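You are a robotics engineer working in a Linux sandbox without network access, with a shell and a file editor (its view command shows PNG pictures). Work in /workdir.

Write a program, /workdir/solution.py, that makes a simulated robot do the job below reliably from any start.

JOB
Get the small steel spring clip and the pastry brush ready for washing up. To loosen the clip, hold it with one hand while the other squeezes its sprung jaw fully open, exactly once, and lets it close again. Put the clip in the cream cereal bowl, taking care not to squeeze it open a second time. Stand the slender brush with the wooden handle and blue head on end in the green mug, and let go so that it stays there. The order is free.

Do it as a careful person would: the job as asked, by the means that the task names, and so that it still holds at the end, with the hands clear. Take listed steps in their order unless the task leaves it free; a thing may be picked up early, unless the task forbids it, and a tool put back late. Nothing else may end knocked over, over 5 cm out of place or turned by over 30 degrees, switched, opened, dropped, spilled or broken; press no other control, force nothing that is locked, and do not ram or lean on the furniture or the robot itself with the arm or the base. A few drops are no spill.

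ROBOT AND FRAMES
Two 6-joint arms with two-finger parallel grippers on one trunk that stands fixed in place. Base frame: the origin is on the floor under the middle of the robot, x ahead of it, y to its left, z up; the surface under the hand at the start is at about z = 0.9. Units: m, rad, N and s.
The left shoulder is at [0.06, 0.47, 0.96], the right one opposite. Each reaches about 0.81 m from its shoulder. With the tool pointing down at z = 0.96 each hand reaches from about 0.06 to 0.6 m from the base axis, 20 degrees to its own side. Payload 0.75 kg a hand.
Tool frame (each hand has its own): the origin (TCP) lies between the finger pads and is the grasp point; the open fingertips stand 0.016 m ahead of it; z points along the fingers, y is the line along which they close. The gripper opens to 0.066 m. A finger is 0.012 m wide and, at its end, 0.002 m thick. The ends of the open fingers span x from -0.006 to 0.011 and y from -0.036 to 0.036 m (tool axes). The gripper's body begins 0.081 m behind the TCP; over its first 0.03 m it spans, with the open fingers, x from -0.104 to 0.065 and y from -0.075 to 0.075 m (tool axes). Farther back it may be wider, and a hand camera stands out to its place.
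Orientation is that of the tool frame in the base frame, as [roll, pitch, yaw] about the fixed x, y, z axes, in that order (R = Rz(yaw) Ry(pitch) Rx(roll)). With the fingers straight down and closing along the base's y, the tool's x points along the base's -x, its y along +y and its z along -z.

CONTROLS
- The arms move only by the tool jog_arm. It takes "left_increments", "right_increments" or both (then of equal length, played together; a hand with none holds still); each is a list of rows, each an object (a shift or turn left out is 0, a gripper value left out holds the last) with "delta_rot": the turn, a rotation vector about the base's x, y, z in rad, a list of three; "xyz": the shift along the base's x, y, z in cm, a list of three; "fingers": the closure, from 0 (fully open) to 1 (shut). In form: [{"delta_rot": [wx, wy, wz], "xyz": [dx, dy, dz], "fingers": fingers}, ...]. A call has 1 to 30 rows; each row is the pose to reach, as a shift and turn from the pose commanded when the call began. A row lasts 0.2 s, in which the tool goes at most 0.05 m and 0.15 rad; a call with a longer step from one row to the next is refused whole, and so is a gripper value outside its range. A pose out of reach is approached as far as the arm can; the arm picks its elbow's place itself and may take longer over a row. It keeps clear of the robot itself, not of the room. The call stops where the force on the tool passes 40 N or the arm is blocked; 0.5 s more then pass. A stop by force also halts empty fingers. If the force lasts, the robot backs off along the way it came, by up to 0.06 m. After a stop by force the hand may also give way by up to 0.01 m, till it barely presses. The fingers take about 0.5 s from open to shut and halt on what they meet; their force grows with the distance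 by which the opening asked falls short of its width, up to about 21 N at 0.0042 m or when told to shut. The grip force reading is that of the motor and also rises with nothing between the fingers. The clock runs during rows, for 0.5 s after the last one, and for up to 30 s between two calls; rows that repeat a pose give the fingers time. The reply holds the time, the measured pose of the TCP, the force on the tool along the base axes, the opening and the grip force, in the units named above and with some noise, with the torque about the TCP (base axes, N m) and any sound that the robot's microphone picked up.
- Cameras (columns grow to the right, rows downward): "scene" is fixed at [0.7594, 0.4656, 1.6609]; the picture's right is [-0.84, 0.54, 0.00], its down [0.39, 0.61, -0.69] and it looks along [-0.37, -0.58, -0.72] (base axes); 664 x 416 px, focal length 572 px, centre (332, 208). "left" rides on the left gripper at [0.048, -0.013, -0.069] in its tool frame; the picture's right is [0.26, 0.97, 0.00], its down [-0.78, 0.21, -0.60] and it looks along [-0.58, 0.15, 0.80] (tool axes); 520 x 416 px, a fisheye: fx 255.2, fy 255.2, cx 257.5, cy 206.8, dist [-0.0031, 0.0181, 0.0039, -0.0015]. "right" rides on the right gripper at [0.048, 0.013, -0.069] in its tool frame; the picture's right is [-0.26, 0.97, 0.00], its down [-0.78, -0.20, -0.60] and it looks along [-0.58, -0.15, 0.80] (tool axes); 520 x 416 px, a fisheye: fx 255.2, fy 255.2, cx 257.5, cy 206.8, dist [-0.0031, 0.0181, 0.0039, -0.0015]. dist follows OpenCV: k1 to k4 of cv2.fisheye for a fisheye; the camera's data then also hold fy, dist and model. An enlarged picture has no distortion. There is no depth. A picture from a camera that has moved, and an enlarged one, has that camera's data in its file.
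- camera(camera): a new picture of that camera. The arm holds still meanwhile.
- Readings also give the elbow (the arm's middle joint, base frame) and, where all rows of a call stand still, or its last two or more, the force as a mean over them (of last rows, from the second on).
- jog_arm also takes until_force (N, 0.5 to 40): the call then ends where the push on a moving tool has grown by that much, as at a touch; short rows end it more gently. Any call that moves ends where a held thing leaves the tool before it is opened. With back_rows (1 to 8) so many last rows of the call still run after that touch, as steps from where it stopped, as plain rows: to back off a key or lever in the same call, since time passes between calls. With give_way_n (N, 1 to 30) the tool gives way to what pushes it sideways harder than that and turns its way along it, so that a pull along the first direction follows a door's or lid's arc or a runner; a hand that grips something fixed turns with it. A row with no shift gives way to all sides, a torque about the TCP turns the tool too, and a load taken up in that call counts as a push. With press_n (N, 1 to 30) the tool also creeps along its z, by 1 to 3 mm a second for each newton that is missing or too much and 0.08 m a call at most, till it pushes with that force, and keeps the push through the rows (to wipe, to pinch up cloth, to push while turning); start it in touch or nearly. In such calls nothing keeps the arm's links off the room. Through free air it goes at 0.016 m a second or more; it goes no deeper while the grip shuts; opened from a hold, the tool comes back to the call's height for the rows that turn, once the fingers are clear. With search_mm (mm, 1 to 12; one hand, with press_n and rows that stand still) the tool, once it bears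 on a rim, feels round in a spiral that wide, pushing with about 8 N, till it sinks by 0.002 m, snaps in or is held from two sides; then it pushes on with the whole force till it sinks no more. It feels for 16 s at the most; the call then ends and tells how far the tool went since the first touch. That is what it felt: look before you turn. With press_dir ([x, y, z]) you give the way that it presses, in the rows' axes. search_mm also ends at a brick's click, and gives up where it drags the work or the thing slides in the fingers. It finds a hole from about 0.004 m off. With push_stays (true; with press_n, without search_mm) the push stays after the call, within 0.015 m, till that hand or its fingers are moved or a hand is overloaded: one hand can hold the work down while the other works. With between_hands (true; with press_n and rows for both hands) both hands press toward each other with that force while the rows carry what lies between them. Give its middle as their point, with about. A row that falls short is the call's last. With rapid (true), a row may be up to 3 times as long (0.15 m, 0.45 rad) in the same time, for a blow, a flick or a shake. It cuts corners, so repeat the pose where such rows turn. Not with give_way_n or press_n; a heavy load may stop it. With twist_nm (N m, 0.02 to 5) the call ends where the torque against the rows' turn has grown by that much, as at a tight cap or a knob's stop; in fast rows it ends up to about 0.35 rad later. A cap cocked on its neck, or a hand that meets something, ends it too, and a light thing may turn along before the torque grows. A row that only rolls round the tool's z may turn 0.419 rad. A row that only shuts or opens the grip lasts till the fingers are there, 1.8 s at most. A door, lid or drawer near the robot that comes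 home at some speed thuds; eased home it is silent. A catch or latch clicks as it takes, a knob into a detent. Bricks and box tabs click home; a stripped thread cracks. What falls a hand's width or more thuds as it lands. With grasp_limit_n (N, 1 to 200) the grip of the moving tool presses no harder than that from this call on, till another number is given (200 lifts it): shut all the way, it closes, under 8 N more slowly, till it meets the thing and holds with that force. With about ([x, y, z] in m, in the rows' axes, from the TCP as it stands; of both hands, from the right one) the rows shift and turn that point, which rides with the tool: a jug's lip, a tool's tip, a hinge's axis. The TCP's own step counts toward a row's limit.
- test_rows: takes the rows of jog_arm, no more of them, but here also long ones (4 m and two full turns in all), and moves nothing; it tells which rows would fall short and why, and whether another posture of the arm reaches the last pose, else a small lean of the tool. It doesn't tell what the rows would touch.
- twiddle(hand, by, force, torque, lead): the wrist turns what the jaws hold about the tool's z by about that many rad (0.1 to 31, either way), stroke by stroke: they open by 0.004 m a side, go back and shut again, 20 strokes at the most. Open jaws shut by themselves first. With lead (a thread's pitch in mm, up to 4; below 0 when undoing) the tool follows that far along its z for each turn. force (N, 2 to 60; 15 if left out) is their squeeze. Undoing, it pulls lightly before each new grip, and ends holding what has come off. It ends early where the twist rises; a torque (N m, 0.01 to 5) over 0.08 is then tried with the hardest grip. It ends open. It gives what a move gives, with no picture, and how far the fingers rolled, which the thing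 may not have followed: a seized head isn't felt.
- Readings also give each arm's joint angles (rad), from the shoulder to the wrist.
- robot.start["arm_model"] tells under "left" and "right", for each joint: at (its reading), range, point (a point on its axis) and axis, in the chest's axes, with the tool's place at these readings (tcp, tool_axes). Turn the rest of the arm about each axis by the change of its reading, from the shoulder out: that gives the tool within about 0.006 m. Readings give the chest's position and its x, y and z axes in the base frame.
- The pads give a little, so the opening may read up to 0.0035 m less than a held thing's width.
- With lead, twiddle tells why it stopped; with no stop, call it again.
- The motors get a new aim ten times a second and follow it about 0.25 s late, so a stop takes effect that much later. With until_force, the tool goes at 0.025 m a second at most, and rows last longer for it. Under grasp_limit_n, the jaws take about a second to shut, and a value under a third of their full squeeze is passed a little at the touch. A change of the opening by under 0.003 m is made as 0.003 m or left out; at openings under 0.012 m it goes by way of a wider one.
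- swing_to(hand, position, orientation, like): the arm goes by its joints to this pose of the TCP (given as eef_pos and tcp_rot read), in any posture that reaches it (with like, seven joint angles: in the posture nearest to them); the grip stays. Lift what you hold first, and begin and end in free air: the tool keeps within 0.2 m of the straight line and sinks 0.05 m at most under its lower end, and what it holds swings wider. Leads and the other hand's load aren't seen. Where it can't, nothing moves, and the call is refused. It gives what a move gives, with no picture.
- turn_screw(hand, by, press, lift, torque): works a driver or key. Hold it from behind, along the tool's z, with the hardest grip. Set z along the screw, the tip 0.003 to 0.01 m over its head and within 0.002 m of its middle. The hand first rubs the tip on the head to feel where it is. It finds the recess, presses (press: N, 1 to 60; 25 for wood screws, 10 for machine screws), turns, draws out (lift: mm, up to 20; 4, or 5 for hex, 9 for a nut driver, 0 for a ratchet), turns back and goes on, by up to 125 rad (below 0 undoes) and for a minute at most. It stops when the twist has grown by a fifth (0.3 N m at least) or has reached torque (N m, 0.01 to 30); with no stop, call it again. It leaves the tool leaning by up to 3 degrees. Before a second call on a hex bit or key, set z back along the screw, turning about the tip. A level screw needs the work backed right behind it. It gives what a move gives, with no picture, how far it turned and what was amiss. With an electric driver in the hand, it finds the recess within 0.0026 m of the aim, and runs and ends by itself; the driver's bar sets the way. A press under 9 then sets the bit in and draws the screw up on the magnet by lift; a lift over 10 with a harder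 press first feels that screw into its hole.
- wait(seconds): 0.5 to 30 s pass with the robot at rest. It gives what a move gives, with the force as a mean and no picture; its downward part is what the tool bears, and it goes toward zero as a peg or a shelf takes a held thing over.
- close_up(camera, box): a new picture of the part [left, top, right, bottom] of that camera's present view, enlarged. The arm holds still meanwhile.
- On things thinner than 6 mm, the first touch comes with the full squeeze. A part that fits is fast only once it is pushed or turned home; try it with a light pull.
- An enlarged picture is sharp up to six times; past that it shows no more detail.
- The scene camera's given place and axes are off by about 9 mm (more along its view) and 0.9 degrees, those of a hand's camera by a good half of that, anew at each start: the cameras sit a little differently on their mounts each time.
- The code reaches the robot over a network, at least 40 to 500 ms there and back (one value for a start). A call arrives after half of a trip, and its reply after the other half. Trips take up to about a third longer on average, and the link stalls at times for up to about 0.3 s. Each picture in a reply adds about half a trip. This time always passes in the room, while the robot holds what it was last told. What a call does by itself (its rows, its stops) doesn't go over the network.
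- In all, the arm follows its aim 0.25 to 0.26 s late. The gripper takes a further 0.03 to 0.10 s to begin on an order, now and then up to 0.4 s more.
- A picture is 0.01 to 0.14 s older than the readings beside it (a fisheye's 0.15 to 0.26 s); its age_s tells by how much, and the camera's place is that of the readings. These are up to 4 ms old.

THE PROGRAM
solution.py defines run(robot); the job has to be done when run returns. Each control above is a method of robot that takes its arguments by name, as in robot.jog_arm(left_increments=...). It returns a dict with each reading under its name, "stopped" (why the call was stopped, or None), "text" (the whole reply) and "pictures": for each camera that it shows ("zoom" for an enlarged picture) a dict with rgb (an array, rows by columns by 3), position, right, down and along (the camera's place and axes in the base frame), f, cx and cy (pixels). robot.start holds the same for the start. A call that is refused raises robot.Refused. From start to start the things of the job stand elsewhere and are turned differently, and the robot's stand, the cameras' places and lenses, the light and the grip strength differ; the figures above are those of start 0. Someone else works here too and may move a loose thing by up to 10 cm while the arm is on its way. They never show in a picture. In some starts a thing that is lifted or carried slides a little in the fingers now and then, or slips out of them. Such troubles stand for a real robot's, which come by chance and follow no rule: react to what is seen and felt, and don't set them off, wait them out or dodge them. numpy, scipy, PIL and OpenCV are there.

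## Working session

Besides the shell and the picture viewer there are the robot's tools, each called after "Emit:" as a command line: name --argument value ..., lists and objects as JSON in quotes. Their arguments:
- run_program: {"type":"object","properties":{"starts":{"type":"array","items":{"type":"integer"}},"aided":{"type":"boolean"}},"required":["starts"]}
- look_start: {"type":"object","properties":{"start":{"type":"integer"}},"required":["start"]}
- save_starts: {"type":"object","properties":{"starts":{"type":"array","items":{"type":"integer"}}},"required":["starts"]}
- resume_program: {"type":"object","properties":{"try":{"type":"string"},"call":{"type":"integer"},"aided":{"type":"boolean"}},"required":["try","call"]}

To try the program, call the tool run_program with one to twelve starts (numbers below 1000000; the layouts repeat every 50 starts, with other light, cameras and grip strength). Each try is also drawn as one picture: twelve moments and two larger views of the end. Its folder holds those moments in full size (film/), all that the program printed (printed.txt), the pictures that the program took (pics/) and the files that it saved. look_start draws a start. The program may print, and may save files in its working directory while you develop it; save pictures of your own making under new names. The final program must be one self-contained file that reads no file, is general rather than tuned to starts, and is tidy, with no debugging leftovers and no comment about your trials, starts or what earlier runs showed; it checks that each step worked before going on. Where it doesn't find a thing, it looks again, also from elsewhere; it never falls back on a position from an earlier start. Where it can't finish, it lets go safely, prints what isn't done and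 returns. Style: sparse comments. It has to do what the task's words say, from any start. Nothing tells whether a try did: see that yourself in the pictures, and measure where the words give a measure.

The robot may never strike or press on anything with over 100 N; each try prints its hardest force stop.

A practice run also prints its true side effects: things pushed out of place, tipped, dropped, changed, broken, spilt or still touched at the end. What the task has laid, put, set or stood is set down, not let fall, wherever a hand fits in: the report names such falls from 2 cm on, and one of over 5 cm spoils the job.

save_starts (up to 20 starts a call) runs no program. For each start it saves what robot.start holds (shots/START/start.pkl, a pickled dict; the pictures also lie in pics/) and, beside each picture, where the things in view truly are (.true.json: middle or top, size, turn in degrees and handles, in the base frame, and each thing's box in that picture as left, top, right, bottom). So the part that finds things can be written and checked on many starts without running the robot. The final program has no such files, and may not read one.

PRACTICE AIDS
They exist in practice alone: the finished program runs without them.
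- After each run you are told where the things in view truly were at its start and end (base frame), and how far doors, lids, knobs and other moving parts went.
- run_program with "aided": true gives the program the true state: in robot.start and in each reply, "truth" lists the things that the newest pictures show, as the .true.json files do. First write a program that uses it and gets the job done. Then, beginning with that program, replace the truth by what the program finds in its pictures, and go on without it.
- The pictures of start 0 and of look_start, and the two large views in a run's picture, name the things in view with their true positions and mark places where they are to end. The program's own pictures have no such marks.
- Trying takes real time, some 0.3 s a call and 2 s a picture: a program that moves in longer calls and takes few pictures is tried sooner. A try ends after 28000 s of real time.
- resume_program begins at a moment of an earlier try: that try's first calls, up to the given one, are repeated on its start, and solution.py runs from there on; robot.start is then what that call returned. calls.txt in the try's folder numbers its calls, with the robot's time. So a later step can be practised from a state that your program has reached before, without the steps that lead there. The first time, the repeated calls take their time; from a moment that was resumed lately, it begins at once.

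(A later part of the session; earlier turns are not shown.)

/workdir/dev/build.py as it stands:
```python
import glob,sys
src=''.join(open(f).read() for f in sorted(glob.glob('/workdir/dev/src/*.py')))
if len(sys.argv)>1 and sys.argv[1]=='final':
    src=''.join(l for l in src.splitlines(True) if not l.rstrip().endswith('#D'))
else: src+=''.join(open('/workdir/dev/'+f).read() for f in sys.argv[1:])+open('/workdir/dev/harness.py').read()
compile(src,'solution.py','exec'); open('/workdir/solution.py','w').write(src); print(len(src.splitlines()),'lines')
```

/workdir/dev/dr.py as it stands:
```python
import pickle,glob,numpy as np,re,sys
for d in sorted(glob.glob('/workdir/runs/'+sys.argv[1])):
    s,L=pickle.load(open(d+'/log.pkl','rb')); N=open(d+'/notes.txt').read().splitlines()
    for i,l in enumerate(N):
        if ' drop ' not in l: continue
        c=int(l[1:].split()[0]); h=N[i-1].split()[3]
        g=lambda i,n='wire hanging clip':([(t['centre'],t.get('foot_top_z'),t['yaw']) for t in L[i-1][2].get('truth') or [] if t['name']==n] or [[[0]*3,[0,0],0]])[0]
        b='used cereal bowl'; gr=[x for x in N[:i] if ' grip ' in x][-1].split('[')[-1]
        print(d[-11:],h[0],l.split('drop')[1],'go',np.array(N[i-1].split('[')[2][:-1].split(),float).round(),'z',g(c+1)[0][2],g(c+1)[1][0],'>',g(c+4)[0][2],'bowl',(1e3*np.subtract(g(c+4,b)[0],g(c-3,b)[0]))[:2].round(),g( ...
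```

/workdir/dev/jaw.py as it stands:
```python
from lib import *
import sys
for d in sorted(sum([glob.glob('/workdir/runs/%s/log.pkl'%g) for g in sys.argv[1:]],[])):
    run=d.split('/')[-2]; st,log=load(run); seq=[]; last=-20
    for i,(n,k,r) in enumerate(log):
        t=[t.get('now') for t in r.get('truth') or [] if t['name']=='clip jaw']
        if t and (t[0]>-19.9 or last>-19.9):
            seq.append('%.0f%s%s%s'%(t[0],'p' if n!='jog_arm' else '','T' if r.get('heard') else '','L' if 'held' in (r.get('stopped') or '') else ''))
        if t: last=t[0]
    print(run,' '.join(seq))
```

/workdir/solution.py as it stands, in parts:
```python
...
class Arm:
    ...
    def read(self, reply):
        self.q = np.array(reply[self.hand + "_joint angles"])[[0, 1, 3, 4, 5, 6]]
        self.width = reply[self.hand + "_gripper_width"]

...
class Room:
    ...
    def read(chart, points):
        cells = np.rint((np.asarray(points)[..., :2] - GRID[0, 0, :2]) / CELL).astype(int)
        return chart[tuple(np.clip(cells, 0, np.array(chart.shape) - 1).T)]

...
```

Emit:
run_program --starts '[3104,3216,3317,3418,3520,3621,3722,3823,3924,4027,4128,4234]' --aided true

```text
start 3104: the program ran to its end; ended at 255 s after 120 calls; force stops 0; side effects: none; picture: runs/023_start3104/film.png
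truly, at the start (base frame, m): wire hanging clip middle [0.245, 0.224, 0.899], turned 89.0 degrees; clip jaw middle [0.266, 0.225, 0.921], turned to -20.0 degrees (shut -20.0, open 24.0); used cereal bowl middle [0.682, 0.096, 0.934], turned 82.0 degrees; oil brush middle [0.39, -0.07, 0.906], turned 95.0 degrees; dial middle [0.565, -0.56, 0.948], turned to 0.0 degrees (shut 0.0, open 355.0); kitchen timer middle [0.565, -0.56, 0.917], turned -90.0 degrees; burnt milk pan middle [0.565, -0.35, 0.949], turned -82.0 degrees; used teaspoon middle [0.56, 0.26, 0.907], turned -10.0 degrees; cutlery unit drawer middle [0.498, 0.17, 0.777], slid to 0.0 (shut 0.0, open 0.565); used mug middle [0.52, -0.086, 0.947], turned 129.0 degrees; kettle lid middle [0.644, -0.747, 1.115], turned to -0.0 degrees (shut 0.0, open 82.0)
truly, at the end (base frame, m): wire hanging clip middle [0.65, 0.102, 0.936], turned -14.0 degrees; clip jaw middle [0.672, 0.098, 0.914], turned to -20.0 degrees (shut -20.0, open 24.0); used cereal bowl middle [0.682, 0.096, 0.934], turned 82.0 degrees; oil brush middle [0.557, -0.084, 0.997], turned -149.0 degrees; mug top [0.531, -0.1, 0.907], turned 129.0 degrees; dial middle [0.565, -0.56, 0.948], turned to 0.0 degrees (shut 0.0, open 355.0); burnt milk pan middle [0.565, -0.35, 0.949], turned -82.0 degrees; kitchen timer middle [0.565, -0.56, 0.917], turned -90.0 degrees; used teaspoon middle [0.56, 0.26, 0.907], turned -10.0 degrees
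truly, parts that move: clip jaw turns from -20 (shut) to 24 (open) degrees: -20 at the start, -20 to 24 on the way, -20 at the end; dial turns from 0 (shut) to 355 (open) degrees: 0 at the start, 0 to 0 on the way, 0 at the end; cutlery unit drawer slides from 0 (shut) to 565 (open) mm: 0 at the start, 0 to 0 on the way, 0 at the end; kettle lid turns from 0 (shut) to 82 (open) degrees: -0 at the start, -0 to -0 on the way, -0 at the end
Done.

start 3216: the program ran to its end; ended at 264 s after 119 calls; force stops 0; side effects: none; picture: runs/023_start3216/film.png
truly, at the start (base frame, m): wire hanging clip middle [0.402, 0.089, 0.906], turned 138.0 degrees; clip jaw middle [0.418, 0.108, 0.925], turned to -20.0 degrees (shut -20.0, open 24.0); used cereal bowl middle [0.691, 0.106, 0.934], turned 84.0 degrees; oil brush middle [0.298, -0.096, 0.906], turned 100.0 degrees; mug top [0.491, -0.069, 0.907], turned 165.0 degrees; dial middle [0.565, -0.51, 0.948], turned to 0.0 degrees (shut 0.0, open 355.0); kitchen timer middle [0.565, -0.51, 0.917], turned -90.0 degrees; used mug middle [0.474, -0.064, 0.947], turned 165.0 degrees; used teaspoon middle [0.56, 0.31, 0.907], turned -10.0 degrees; burnt milk pan middle [0.565, -0.3, 0.949], turned -82.0 degrees; kettle lid middle [0.644, -0.697, 1.115], turned to -0.0 degrees (shut 0.0, open 82.0); cutlery unit drawer middle [0.498, 0.22, 0.777], slid to 0.0 (shut 0.0, open 0.565)
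truly, at the end (base frame, m): wire hanging clip middle [0.699, 0.11, 0.923], turned 164.0 degrees; used cereal bowl middle [0.691, 0.106, 0.934], turned 84.0 degrees; oil brush middle [0.516, -0.049, 1.001], turned -141.0 degrees; mug top [0.491, -0.069, 0.907], turned 165.0 degrees; dial middle [0.565, -0.51, 0.948], turned to 0.0 degrees (shut 0.0, open 355.0); kitchen timer middle [0.565, -0.51, 0.917], turned -90.0 degrees; burnt milk pan middle [0.565, -0.3, 0.949], turned -82.0 degrees; used teaspoon middle [0.56, 0.31, 0.907], turned -10.0 degrees; kettle lid middle [0.644, -0.697, 1.115], turned to -0.0 degrees (shut 0.0, open 82.0)
truly, parts that move: clip jaw turns from -20 (shut) to 24 (open) degrees: -20 at the start, -20 to 24 on the way, -20 at the end; dial turns from 0 (shut) to 355 (open) degrees: 0 at the start, 0 to 0 on the way, 0 at the end; kettle lid turns from 0 (shut) to 82 (open) degrees: -0 at the start, -0 to -0 on the way, -0 at the end; cutlery unit drawer slides from 0 (shut) to 565 (open) mm: 0 at the start, 0 to 0 on the way, 0 at the end
Done.

start 3317: the program ran to its end; ended at 259 s after 118 calls; force stops 0; side effects: none; picture: runs/023_start3317/film.png
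truly, at the start (base frame, m): wire hanging clip middle [0.35, 0.19, 0.906], turned -57.0 degrees; clip jaw middle [0.33, 0.176, 0.925], turned to -20.0 degrees (shut -20.0, open 24.0); used cereal bowl middle [0.521, 0.078, 0.934], turned 6.0 degrees; oil brush middle [0.283, -0.079, 0.906], turned 60.0 degrees; dial middle [0.565, -0.56, 0.948], turned to 0.0 degrees (shut 0.0, open 355.0); kitchen timer middle [0.565, -0.56, 0.917], turned -90.0 degrees; burnt milk pan middle [0.565, -0.35, 0.949], turned -82.0 degrees; used teaspoon middle [0.56, 0.26, 0.907], turned -10.0 degrees; kettle lid middle [0.644, -0.747, 1.115], turned to -0.0 degrees (shut 0.0, open 82.0)
truly, at the end (base frame, m): wire hanging clip middle [0.516, 0.092, 0.919], turned 23.0 degrees; clip jaw middle [0.527, 0.068, 0.935], turned to -20.0 degrees (shut -20.0, open 24.0); used cereal bowl middle [0.519, 0.083, 0.934], turned 10.0 degrees; oil brush middle [0.551, -0.107, 0.997], turned -154.0 degrees; mug top [0.523, -0.121, 0.907], turned 83.0 degrees; dial middle [0.565, -0.56, 0.948], turned to 0.0 degrees (shut 0.0, open 355.0); burnt milk pan middle [0.565, -0.35, 0.949], turned -82.0 degrees; kitchen timer middle [0.565, -0.56, 0.917], turned -90.0 degrees
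truly, parts that move: clip jaw turns from -20 (shut) to 24 (open) degrees: -20 at the start, -20 to 24 on the way, -20 at the end; dial turns from 0 (shut) to 355 (open) degrees: 0 at the start, 0 to 0 on the way, 0 at the end; kettle lid turns from 0 (shut) to 82 (open) degrees: -0 at the start, -0 to -0 on the way, -0 at the end; cutlery unit drawer slides from 0 (shut) to 565 (open) mm: 0 at the start, 0 to 0 on the way, 0 at the end
Setback: the brush lies otherwise than expected.
Done.

start 3418: the program ran to its end; ended at 533 s after 191 calls; force stops 0; side effects: none; picture: runs/023_start3418/film.png
truly, at the start (base frame, m): wire hanging clip middle [0.421, 0.044, 0.906], turned 99.0 degrees; clip jaw middle [0.445, 0.048, 0.925], turned to -20.0 degrees (shut -20.0, open 24.0); used cereal bowl middle [0.579, 0.106, 0.934], turned -22.0 degrees; oil brush middle [0.326, -0.035, 0.906], turned -113.0 degrees; used mug middle [0.479, -0.132, 0.947], turned -172.0 degrees; burnt milk pan middle [0.565, -0.35, 0.949], turned -82.0 degrees; used teaspoon middle [0.56, 0.26, 0.907], turned -10.0 degrees; cutlery unit drawer middle [0.498, 0.17, 0.777], slid to 0.0 (shut 0.0, open 0.565)
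truly, at the end (base frame, m): wire hanging clip middle [0.601, 0.113, 0.929], turned 163.0 degrees; clip jaw middle [0.573, 0.116, 0.915], turned to -20.0 degrees (shut -20.0, open 24.0); used cereal bowl middle [0.584, 0.106, 0.934], turned -14.0 degrees; oil brush middle [0.527, -0.114, 1.004], turned -152.0 degrees; mug top [0.497, -0.129, 0.907], turned -172.0 degrees; dial middle [0.565, -0.56, 0.948], turned to 0.0 degrees (shut 0.0, open 355.0); kitchen timer middle [0.565, -0.56, 0.917], turned -90.0 degrees; burnt milk pan middle [0.565, -0.35, 0.949], turned -82.0 degrees; used mug middle [0.479, -0.132, 0.947], turned -172.0 degrees
truly, parts that move: clip jaw turns from -20 (shut) to 24 (open) degrees: -20 at the start, -20 to 24 on the way, -20 at the end; cutlery unit drawer slides from 0 (shut) to 565 (open) mm: 0 at the start, 0 to 0 on the way, 0 at the end; dial turns from 0 (shut) to 355 (open) degrees: 0 at the start, 0 to 0 on the way, 0 at the end
Setback: the brush lies otherwise than expected.
Setback: the brush has left the left hand.
Setback: the brush lies otherwise than expected.
Done.

start 3520: the program ran to its end; ended at 273 s after 117 calls; force stops 0; side effects: none; picture: runs/023_start3520/film.png
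truly, at the start (base frame, m): wire hanging clip middle [0.516, 0.224, 0.906], turned 124.0 degrees; clip jaw middle [0.536, 0.239, 0.925], turned to -20.0 degrees (shut -20.0, open 24.0); used cereal bowl middle [0.663, 0.167, 0.934], turned 169.0 degrees; oil brush middle [0.398, 0.031, 0.906], turned -16.0 degrees; dial middle [0.565, -0.51, 0.948], turned to 0.0 degrees (shut 0.0, open 355.0); kitchen timer middle [0.565, -0.51, 0.917], turned -90.0 degrees; used teaspoon middle [0.56, 0.31, 0.907], turned -10.0 degrees; burnt milk pan middle [0.565, -0.3, 0.949], turned -82.0 degrees; kettle lid middle [0.644, -0.697, 1.115], turned to -0.0 degrees (shut 0.0, open 82.0); used mug middle [0.507, -0.08, 0.947], turned 0.0 degrees; cutlery unit drawer middle [0.498, 0.22, 0.777], slid to 0.0 (shut 0.0, open 0.565)
truly, at the end (base frame, m): wire hanging clip middle [0.668, 0.174, 0.923], turned -164.0 degrees; clip jaw middle [0.64, 0.162, 0.916], turned to -20.0 degrees (shut -20.0, open 24.0); used cereal bowl middle [0.663, 0.167, 0.934], turned 168.0 degrees; oil brush middle [0.516, -0.06, 1.003], turned -143.0 degrees; mug top [0.489, -0.08, 0.907], turned 0.0 degrees; dial middle [0.565, -0.51, 0.948], turned to 0.0 degrees (shut 0.0, open 355.0); kitchen timer middle [0.565, -0.51, 0.917], turned -90.0 degrees; burnt milk pan middle [0.565, -0.3, 0.949], turned -82.0 degrees; used teaspoon middle [0.56, 0.31, 0.907], turned -10.0 degrees; kettle lid middle [0.644, -0.697, 1.115], turned to -0.0 degrees (shut 0.0, open 82.0)
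truly, parts that move: clip jaw turns from -20 (shut) to 24 (open) degrees: -20 at the start, -20 to 24 on the way, -20 at the end; dial turns from 0 (shut) to 355 (open) degrees: 0 at the start, 0 to 0 on the way, 0 at the end; kettle lid turns from 0 (shut) to 82 (open) degrees: -0 at the start, -0 to -0 on the way, -0 at the end; cutlery unit drawer slides from 0 (shut) to 565 (open) mm: 0 at the start, 0 to 0 on the way, 0 at the end
Done.

start 3621: the program ran to its end; ended at 279 s after 110 calls; force stops 0; side effects: none; picture: runs/023_start3621/film.png
truly, at the start (base frame, m): wire hanging clip middle [0.421, 0.028, 0.906], turned -155.0 degrees; clip jaw middle [0.41, 0.05, 0.925], turned to -20.0 degrees (shut -20.0, open 24.0); used cereal bowl middle [0.58, 0.055, 0.934], turned 4.0 degrees; oil brush middle [0.259, -0.083, 0.906], turned -104.0 degrees; used mug middle [0.525, -0.116, 0.947], turned -77.0 degrees; burnt milk pan middle [0.565, -0.35, 0.949], turned -82.0 degrees; used teaspoon middle [0.56, 0.26, 0.907], turned -10.0 degrees; cutlery unit drawer middle [0.498, 0.17, 0.777], slid to 0.0 (shut 0.0, open 0.565)
truly, at the end (base frame, m): wire hanging clip middle [0.581, 0.056, 0.941], turned 70.0 degrees; clip jaw middle [0.578, 0.053, 0.91], turned to -20.0 degrees (shut -20.0, open 24.0); used cereal bowl middle [0.58, 0.055, 0.934], turned 4.0 degrees; oil brush middle [0.546, -0.081, 0.998], turned -142.0 degrees; mug top [0.521, -0.098, 0.907], turned -76.0 degrees; dial middle [0.565, -0.56, 0.948], turned to 0.0 degrees (shut 0.0, open 355.0); burnt milk pan middle [0.565, -0.35, 0.949], turned -82.0 degrees; kitchen timer middle [0.565, -0.56, 0.917], turned -90.0 degrees
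truly, parts that move: clip jaw turns from -20 (shut) to 24 (open) degrees: -20 at the start, -20 to 24 on the way, -20 at the end; cutlery unit drawer slides from 0 (shut) to 565 (open) mm: 0 at the start, 0 to 0 on the way, 0 at the end; dial turns from 0 (shut) to 355 (open) degrees: 0 at the start, 0 to 0 on the way, 0 at the end
Done.

start 3722: the program ran to its end; ended at 474 s after 192 calls; force stops 0; side effects: none; picture: runs/023_start3722/film.png
truly, at the start (base frame, m): wire hanging clip middle [0.505, 0.104, 0.906], turned -127.0 degrees; clip jaw middle [0.486, 0.118, 0.925], turned to -20.0 degrees (shut -20.0, open 24.0); used cereal bowl middle [0.608, 0.181, 0.934], turned -101.0 degrees; oil brush middle [0.399, -0.037, 0.906], turned -72.0 degrees; dial middle [0.565, -0.51, 0.948], turned to 0.0 degrees (shut 0.0, open 355.0); kitchen timer middle [0.565, -0.51, 0.917], turned -90.0 degrees; used teaspoon middle [0.56, 0.31, 0.907], turned -10.0 degrees; burnt milk pan middle [0.565, -0.3, 0.949], turned -82.0 degrees; kettle lid middle [0.644, -0.697, 1.115], turned to -0.0 degrees (shut 0.0, open 82.0); used mug middle [0.535, -0.075, 0.947], turned 110.0 degrees; cutlery unit drawer middle [0.498, 0.22, 0.777], slid to 0.0 (shut 0.0, open 0.565)
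truly, at the end (base frame, m): wire hanging clip middle [0.602, 0.188, 0.919], turned 50.0 degrees; used cereal bowl middle [0.608, 0.181, 0.934], turned -101.0 degrees; oil brush middle [0.562, -0.07, 0.997], turned -136.0 degrees; dial middle [0.565, -0.51, 0.948], turned to 0.0 degrees (shut 0.0, open 355.0); kitchen timer middle [0.565, -0.51, 0.917], turned -90.0 degrees; burnt milk pan middle [0.565, -0.3, 0.949], turned -82.0 degrees; used teaspoon middle [0.56, 0.31, 0.907], turned -10.0 degrees
truly, parts that move: clip jaw turns from -20 (shut) to 24 (open) degrees: -20 at the start, -20 to 24 on the way, -20 at the end; dial turns from 0 (shut) to 355 (open) degrees: 0 at the start, 0 to 0 on the way, 0 at the end; kettle lid turns from 0 (shut) to 82 (open) degrees: -0 at the start, -0 to -0 on the way, -0 at the end; cutlery unit drawer slides from 0 (shut) to 565 (open) mm: 0 at the start, 0 to 0 on the way, 0 at the end
Setback: the brush has left the right hand.
Setback: the brush has left the right hand.
Done.

start 3823: the program ran to its end; ended at 288 s after 133 calls; force stops 0; side effects: none; picture: runs/023_start3823/film.png
truly, at the start (base frame, m): wire hanging clip middle [0.418, 0.158, 0.906], turned 38.0 degrees; clip jaw middle [0.434, 0.139, 0.925], turned to -20.0 degrees (shut -20.0, open 24.0); used cereal bowl middle [0.625, 0.027, 0.934], turned 105.0 degrees; oil brush middle [0.343, -0.126, 0.906], turned 135.0 degrees; mug top [0.541, -0.192, 0.907], turned 110.0 degrees; used mug middle [0.535, -0.175, 0.947], turned 110.0 degrees; used teaspoon middle [0.56, 0.21, 0.907], turned -10.0 degrees; cutlery unit drawer middle [0.498, 0.12, 0.777], slid to 0.0 (shut 0.0, open 0.565); burnt milk pan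 middle [0.565, -0.4, 0.949], turned -82.0 degrees
truly, at the end (base frame, m): wire hanging clip middle [0.623, 0.044, 0.926], turned 93.0 degrees; clip jaw middle [0.626, 0.016, 0.914], turned to -20.0 degrees (shut -20.0, open 24.0); used cereal bowl middle [0.625, 0.027, 0.934], turned 105.0 degrees; oil brush middle [0.563, -0.168, 1.001], turned -132.0 degrees; mug top [0.541, -0.192, 0.907], turned 110.0 degrees; burnt milk pan middle [0.565, -0.4, 0.949], turned -82.0 degrees; dial middle [0.565, -0.61, 0.948], turned to 0.0 degrees (shut 0.0, open 355.0); kitchen timer middle [0.565, -0.61, 0.917], turned -90.0 degrees; used mug middle [0.535, -0.175, 0.947], turned 110.0 degrees
truly, parts that move: clip jaw turns from -20 (shut) to 24 (open) degrees: -20 at the start, -20 to 24 on the way, -20 at the end; cutlery unit drawer slides from 0 (shut) to 565 (open) mm: 0 at the start, 0 to 0 on the way, 0 at the end; dial turns from 0 (shut) to 355 (open) degrees: 0 at the start, 0 to 0 on the way, 0 at the end
Done.

start 3924: the program ran to its end; ended at 257 s after 114 calls; force stops 0; side effects: none; picture: runs/023_start3924/film.png
truly, at the start (base frame, m): wire hanging clip middle [0.322, 0.201, 0.906], turned 123.0 degrees; clip jaw middle [0.342, 0.215, 0.925], turned to -20.0 degrees (shut -20.0, open 24.0); used cereal bowl middle [0.55, 0.115, 0.934], turned 72.0 degrees; oil brush middle [0.321, -0.083, 0.906], turned 71.0 degrees; dial middle [0.565, -0.56, 0.948], turned to 0.0 degrees (shut 0.0, open 355.0); kitchen timer middle [0.565, -0.56, 0.917], turned -90.0 degrees; burnt milk pan middle [0.565, -0.35, 0.949], turned -82.0 degrees; used teaspoon middle [0.56, 0.26, 0.907], turned -10.0 degrees; used mug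 middle [0.513, -0.086, 0.947], turned 69.0 degrees; cutlery unit drawer middle [0.498, 0.17, 0.777], slid to 0.0 (shut 0.0, open 0.565); kettle lid middle [0.644, -0.747, 1.115], turned to -0.0 degrees (shut 0.0, open 82.0)
truly, at the end (base frame, m): wire hanging clip middle [0.553, 0.125, 0.919], turned 6.0 degrees; clip jaw middle [0.555, 0.098, 0.935], turned to -20.0 degrees (shut -20.0, open 24.0); used cereal bowl middle [0.55, 0.115, 0.934], turned 72.0 degrees; oil brush middle [0.534, -0.083, 1.006], turned -143.0 degrees; mug top [0.507, -0.103, 0.907], turned 69.0 degrees; dial middle [0.565, -0.56, 0.948], turned to 0.0 degrees (shut 0.0, open 355.0); burnt milk pan middle [0.565, -0.35, 0.949], turned -82.0 degrees; kitchen timer middle [0.565, -0.56, 0.917], turned -90.0 degrees; used teaspoon middle [0.56, 0.26, 0.907], turned -10.0 degrees
truly, parts that move: clip jaw turns from -20 (shut) to 24 (open) degrees: -20 at the start, -20 to 24 on the way, -20 at the end; dial turns from 0 (shut) to 355 (open) degrees: 0 at the start, 0 to 0 on the way, 0 at the end; cutlery unit drawer slides from 0 (shut) to 565 (open) mm: 0 at the start, 0 to 0 on the way, 0 at the end; kettle lid turns from 0 (shut) to 82 (open) degrees: -0 at the start, -0 to -0 on the way, -0 at the end
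Done.

start 4027: the program ran to its end; ended at 321 s after 144 calls; force stops 0; side effects: none; picture: runs/023_start4027/film.png
truly, at the start (base frame, m): wire hanging clip middle [0.494, 0.092, 0.906], turned -140.0 degrees; clip jaw middle [0.478, 0.11, 0.925], turned to -20.0 degrees (shut -20.0, open 24.0); used cereal bowl middle [0.623, 0.182, 0.934], turned 82.0 degrees; oil brush middle [0.306, 0.052, 0.906], turned 135.0 degrees; mug top [0.493, -0.069, 0.907], turned 2.0 degrees; dial middle [0.565, -0.51, 0.948], turned to 0.0 degrees (shut 0.0, open 355.0); kitchen timer middle [0.565, -0.51, 0.917], turned -90.0 degrees; used teaspoon middle [0.56, 0.31, 0.907], turned -10.0 degrees; burnt milk pan middle [0.565, -0.3, 0.949], turned -82.0 degrees; kettle lid middle [0.644, -0.697, 1.115], turned to -0.0 degrees (shut 0.0, open 82.0); used mug middle [0.511, -0.068, 0.947], turned 2.0 degrees; cutlery unit drawer middle [0.498, 0.22, 0.777], slid to 0.0 (shut 0.0, open 0.565)
truly, at the end (base frame, m): wire hanging clip middle [0.641, 0.19, 0.923], turned -23.0 degrees; used cereal bowl middle [0.623, 0.182, 0.934], turned 82.0 degrees; oil brush middle [0.525, -0.059, 1.005], turned -165.0 degrees; mug top [0.493, -0.069, 0.907], turned 2.0 degrees; dial middle [0.565, -0.51, 0.948], turned to 0.0 degrees (shut 0.0, open 355.0); kitchen timer middle [0.565, -0.51, 0.917], turned -90.0 degrees; used teaspoon middle [0.56, 0.31, 0.907], turned -10.0 degrees; burnt milk pan middle [0.565, -0.3, 0.949], turned -82.0 degrees; kettle lid middle [0.644, -0.697, 1.115], turned to -0.0 degrees (shut 0.0, open 82.0)
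truly, parts that move: clip jaw turns from -20 (shut) to 24 (open) degrees: -20 at the start, -20 to 24 on the way, -20 at the end; dial turns from 0 (shut) to 355 (open) degrees: 0 at the start, 0 to 0 on the way, 0 at the end; kettle lid turns from 0 (shut) to 82 (open) degrees: -0 at the start, -0 to -0 on the way, -0 at the end; cutlery unit drawer slides from 0 (shut) to 565 (open) mm: 0 at the start, 0 to 0 on the way, 0 at the end
Done.

start 4128: the program ran to its end; ended at 295 s after 109 calls; force stops 0; side effects: none; picture: runs/023_start4128/film.png
truly, at the start (base frame, m): wire hanging clip middle [0.405, 0.246, 0.906], turned 47.0 degrees; clip jaw middle [0.423, 0.23, 0.925], turned to -20.0 degrees (shut -20.0, open 24.0); used cereal bowl middle [0.624, 0.111, 0.934], turned -139.0 degrees; oil brush middle [0.3, -0.026, 0.906], turned -100.0 degrees; dial middle [0.565, -0.51, 0.948], turned to 0.0 degrees (shut 0.0, open 355.0); kitchen timer middle [0.565, -0.51, 0.917], turned -90.0 degrees; burnt milk pan middle [0.565, -0.3, 0.949], turned -82.0 degrees; kettle lid middle [0.644, -0.697, 1.115], turned to -0.0 degrees (shut 0.0, open 82.0); used mug middle [0.536, -0.079, 0.947], turned 180.0 degrees; used teaspoon middle [0.56, 0.31, 0.907], turned -10.0 degrees
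truly, at the end (base frame, m): wire hanging clip middle [0.635, 0.119, 0.926], turned -178.0 degrees; clip jaw middle [0.607, 0.113, 0.915], turned to -20.0 degrees (shut -20.0, open 24.0); used cereal bowl middle [0.624, 0.111, 0.934], turned -139.0 degrees; oil brush middle [0.587, -0.072, 1.005], turned -169.0 degrees; mug top [0.554, -0.079, 0.907], turned 180.0 degrees; dial middle [0.565, -0.51, 0.948], turned to 0.0 degrees (shut 0.0, open 355.0); kitchen timer middle [0.565, -0.51, 0.917], turned -90.0 degrees; used teaspoon middle [0.56, 0.31, 0.907], turned -10.0 degrees; burnt milk pan middle [0.565, -0.3, 0.949], turned -82.0 degrees; kettle lid middle [0.644, -0.697, 1.115], turned to -0.0 degrees (shut 0.0, open 82.0)
truly, parts that move: clip jaw turns from -20 (shut) to 24 (open) degrees: -20 at the start, -20 to 24 on the way, -20 at the end; dial turns from 0 (shut) to 355 (open) degrees: 0 at the start, 0 to 0 on the way, 0 at the end; kettle lid turns from 0 (shut) to 82 (open) degrees: -0 at the start, -0 to -0 on the way, -0 at the end; cutlery unit drawer slides from 0 (shut) to 565 (open) mm: 0 at the start, 0 to 0 on the way, 0 at the end
Done.

start 4234: the program ran to its end; ended at 363 s after 150 calls; force stops 0; side effects: none; picture: runs/023_start4234/film.png
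truly, at the start (base frame, m): wire hanging clip middle [0.443, 0.115, 0.906], turned -117.0 degrees; clip jaw middle [0.421, 0.126, 0.925], turned to -20.0 degrees (shut -20.0, open 24.0); used cereal bowl middle [0.619, 0.102, 0.934], turned 33.0 degrees; oil brush middle [0.317, 0.002, 0.906], turned 126.0 degrees; mug top [0.54, -0.09, 0.907], turned -143.0 degrees; used mug middle [0.526, -0.101, 0.947], turned -143.0 degrees; burnt milk pan middle [0.565, -0.35, 0.949], turned -82.0 degrees; used teaspoon middle [0.56, 0.26, 0.907], turned -10.0 degrees; cutlery unit drawer middle [0.498, 0.17, 0.777], slid to 0.0 (shut 0.0, open 0.565)
truly, at the end (base frame, m): wire hanging clip middle [0.613, 0.097, 0.923], turned -117.0 degrees; clip jaw middle [0.611, 0.127, 0.916], turned to -20.0 degrees (shut -20.0, open 24.0); used cereal bowl middle [0.619, 0.102, 0.934], turned 32.0 degrees; oil brush middle [0.564, -0.067, 1.004], turned -137.0 degrees; mug top [0.54, -0.09, 0.907], turned -142.0 degrees; dial middle [0.565, -0.56, 0.948], turned to 0.0 degrees (shut 0.0, open 355.0); burnt milk pan middle [0.565, -0.35, 0.949], turned -82.0 degrees; kitchen timer middle [0.565, -0.56, 0.917], turned -90.0 degrees
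truly, parts that move: clip jaw turns from -20 (shut) to 24 (open) degrees: -20 at the start, -20 to 24 on the way, -20 at the end; cutlery unit drawer slides from 0 (shut) to 565 (open) mm: 0 at the start, 0 to 0 on the way, 0 at the end; dial turns from 0 (shut) to 355 (open) degrees: 0 at the start, 0 to 0 on the way, 0 at the end
Done.
```

```bash
cd /workdir/dev; python dr.py '023*'; python jaw.py '023*'; grep -h ' close \| full ' /workdir/runs/023*/notes.txt | grep -v '\[5\]\|\[5, 4\]' | cut -c1-100
```

```text
3_start3104 l  [-0.023  0.017  0.047] go [-2. -0.  1.] z 0.95 0.908 > 0.936 bowl [0. 0.] 0.0 0.0 [  7. -16.   5.] jaw [-20.0]
3_start3216 l  [-0.016 -0.001  0.044] go [-2. -1.  2.] z 0.947 0.905 > 0.923 bowl [0. 0.] 0.0 0.0 [ -1. -26.   0.] jaw [-20.0]
3_start3317 l  [-0.001  0.     0.036] go [-2.  0.  4.] z 0.931 0.889 > 0.919 bowl [-2.  5.] 0.0 4.0 [ -2. -27.   1.] jaw [-20.0]
3_start3418 l  [0.003 0.    0.039] go [2. 0. 3.] z 0.938 0.896 > 0.929 bowl [5. 0.] 0.0 8.0 [  2. -28.   2.] jaw [-20.0]
3_start3520 l  [-0.008 -0.004  0.04 ] go [-1.  3.  2.] z 0.941 0.899 > 0.923 bowl [0. 0.] 0.0 -1.0 [  1. -24.   0.] jaw [-20.0]
3_start3621 r  [-0.014  0.003  0.044] go [-1. -1. -3.] z 0.948 0.903 > 0.941 bowl [0. 0.] 0.0 0.0 [ 17. -13.   4.] jaw [-20.0]
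3_start3722 l  [ 0.002 -0.001  0.036] go [-2. -1.  4.] z 0.934 0.891 > 0.919 bowl [0. 0.] 0.0 0.0 [ -3. -42.  -2.] jaw [-20.0]
3_start3823 l  [-0.    -0.     0.043] go [-2. -3.  0.] z 0.947 0.905 > 0.926 bowl [0. 0.] 0.0 0.0 [  0. -22.   1.] jaw [-20.0]
3_start3924 l  [ 0.001 -0.005  0.037] go [ 0. -1.  2.] z 0.932 0.89 > 0.919 bowl [0. 0.] 0.0 0.0 [  1. -24.   2.] jaw [-20.0]
3_start4027 l  [ 0.005 -0.002  0.036] go [-0. -0.  0.] z 0.934 0.891 > 0.923 bowl [0. 0.] 0.0 0.0 [  2. -24.   2.] jaw [-20.0]
3_start4128 l  [-0.001  0.001  0.04 ] go [-0.  0.  1.] z 0.94 0.897 > 0.926 bowl [0. 0.] 0.0 0.0 [ -1. -24.   0.] jaw [-20.0]
3_start4234 l  [-0.001  0.01   0.037] go [-1.  3.  1.] z 0.935 0.892 > 0.923 bowl [0. 0.] 0.0 -1.0 [  2. -23.   2.] jaw [-20.0]
023_start3104 10 10p 14TL 24L 24p 24 7 -20
023_start3216 12 12p 22TL 24 24p 24 11 -20
023_start3317 11 11p 18L 24TL 24p 24 3 -20
023_start3418 12L 12p 24TL 24 24p 24 9 -20
023_start3520 13 13p 18L 24T 24p 24 6 -20
023_start3621 12 12p 20 24TL 24p 24 5 -20
023_start3722 10T 10p 19 24L 24p 24 7 -20
023_start3823 12 12p 20T 24 24p 24 9 -20
023_start3924 12 12p 24T 24 24p 24 10 -20
023_start4027 12L 12p 16TL 24 24p 24 6 -20
023_start4128 13 13p 21 24T 24p 24 10 -20
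023_start4234 13 13p 19TL 24 24p 24 7 -20
[44 101s] close [1, 2, 3, 4] 0.0223 0.0115 [2.674 0.253 0.524]
[47 105s] close [5, 6] 0.0145 0.0115 [ 4.17  -0.276  0.38 ]
[49 108s] full 0.0145
[51 113s] close [3, 2, 1, 0] 0.0557 0.0115 [ 0.753 -0.466 -4.312]
[37 97s] close [1, 2, 3, 4] 0.0232 0.0119 [-1.269  0.509  0.822]
[40 102s] close [6] 0.0166 0.0119 [-2.99   0.594 -0.476]
[42 104s] full 0.0158
[44 110s] close [3, 2, 1, 0] 0.0554 0.0119 [ 1.525  0.264 -6.25 ]
[38 95s] close [1, 2, 3, 4] 0.0226 0.0118 [ 1.016  0.204 -2.341]
[41 99s] close [6] 0.0133 0.0118 [ 0.306 -1.714 -2.396]
[43 101s] full 0.0129
[45 106s] close [3, 2, 1, 0] 0.0555 0.0118 [-0.241 -0.129 -0.927]
[42 120s] close [1, 2, 3, 4] 0.0228 0.0122 [ 0.696  1.21  -0.995]
[45 125s] close [6] 0.016 0.0118 [ 1.303 -0.189 -2.009]
[47 129s] full 0.0156
[49 135s] close [3, 2, 1, 0] 0.0555 0.0118 [-1.736  0.255  0.024]
[44 114s] close [1, 2, 3, 4] 0.0218 0.012 [ 0.713 -0.205 -2.263]
[47 119s] close [6] 0.0156 0.012 [ 1.31  -0.663 -1.232]
[49 122s] full 0.015
[51 127s] close [3, 2, 1, 0] 0.0552 0.012 [-1.868 -0.51  -0.964]
[38 106s] close [1, 2, 3, 4] 0.0218 0.0116 [-1.223 -1.334 -1.032]
[41 111s] close [6] 0.0146 0.0116 [-1.301 -1.259  0.364]
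[43 114s] full 0.0146
[45 120s] close [3, 2, 1, 0] 0.0554 0.0112 [-0.204  1.01   1.089]
[68 172s] close [1, 2, 3, 4] 0.0236 0.0112 [ 0.91  -1.972 -5.549]
[71 176s] close [6] 0.0143 0.0112 [ 0.541  0.225 -2.074]
[73 179s] full 0.0143
[75 186s] close [3, 2, 1, 0] 0.0552 0.0112 [-0.594  0.127  1.463]
[42 104s] close [1, 2, 3, 4] 0.0224 0.0119 [ 1.736 -1.335  0.349]
[45 110s] close [6] 0.0154 0.0119 [ 1.402 -0.831 -0.365]
[47 112s] full 0.015
[49 118s] close [3, 2, 1, 0] 0.056 0.0115 [-3.616 -0.08   2.373]
[39 99s] close [1, 2, 3, 4] 0.0236 0.012 [-1.137  0.606 -1.473]
[42 104s] close [6] 0.0164 0.012 [-1.123  0.769 -2.025]
[44 107s] full 0.016
[46 112s] close [3, 2, 1, 0] 0.0552 0.012 [ 1.753 -0.516 -1.059]
[72 170s] close [1, 2, 3, 4] 0.0224 0.0119 [ 1.013  0.474 -0.659]
[75 174s] close [6] 0.0157 0.0119 [ 1.782 -1.473 -2.559]
[77 176s] full 0.0147
[79 182s] close [3, 2, 1, 0] 0.0556 0.0119 [ 0.279 -0.416  0.861]
[41 119s] close [1, 2, 3, 4] 0.0227 0.0119 [-0.621  0.119 -3.723]
[44 124s] close [6] 0.0161 0.0119 [-0.081  0.803 -2.797]
[46 128s] full 0.0155
[48 134s] close [3, 2, 1, 0] 0.0552 0.0119 [ 0.305 -0.793  2.291]
[69 182s] close [1, 2, 3, 4] 0.0221 0.0118 [ 0.018 -0.363 -0.947]
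[72 187s] close [6] 0.0156 0.012 [ 0.123 -0.931 -1.507]
[74 190s] full 0.0146
[76 195s] close [3, 2, 1, 0] 0.0552 0.012 [ 0.378  0.136 -1.272]
```

```bash
cd /workdir/dev && python build.py final && awk 'length>120' ../solution.py; grep -n 'note(\|shot(\|TRUE\|truth' ../solution.py; wc ../solution.py; python -c "import ast;ast.parse(open('/workdir/solution.py').read())"
```

```text
1888 lines
 1888 11509 91643 ../solution.py
```

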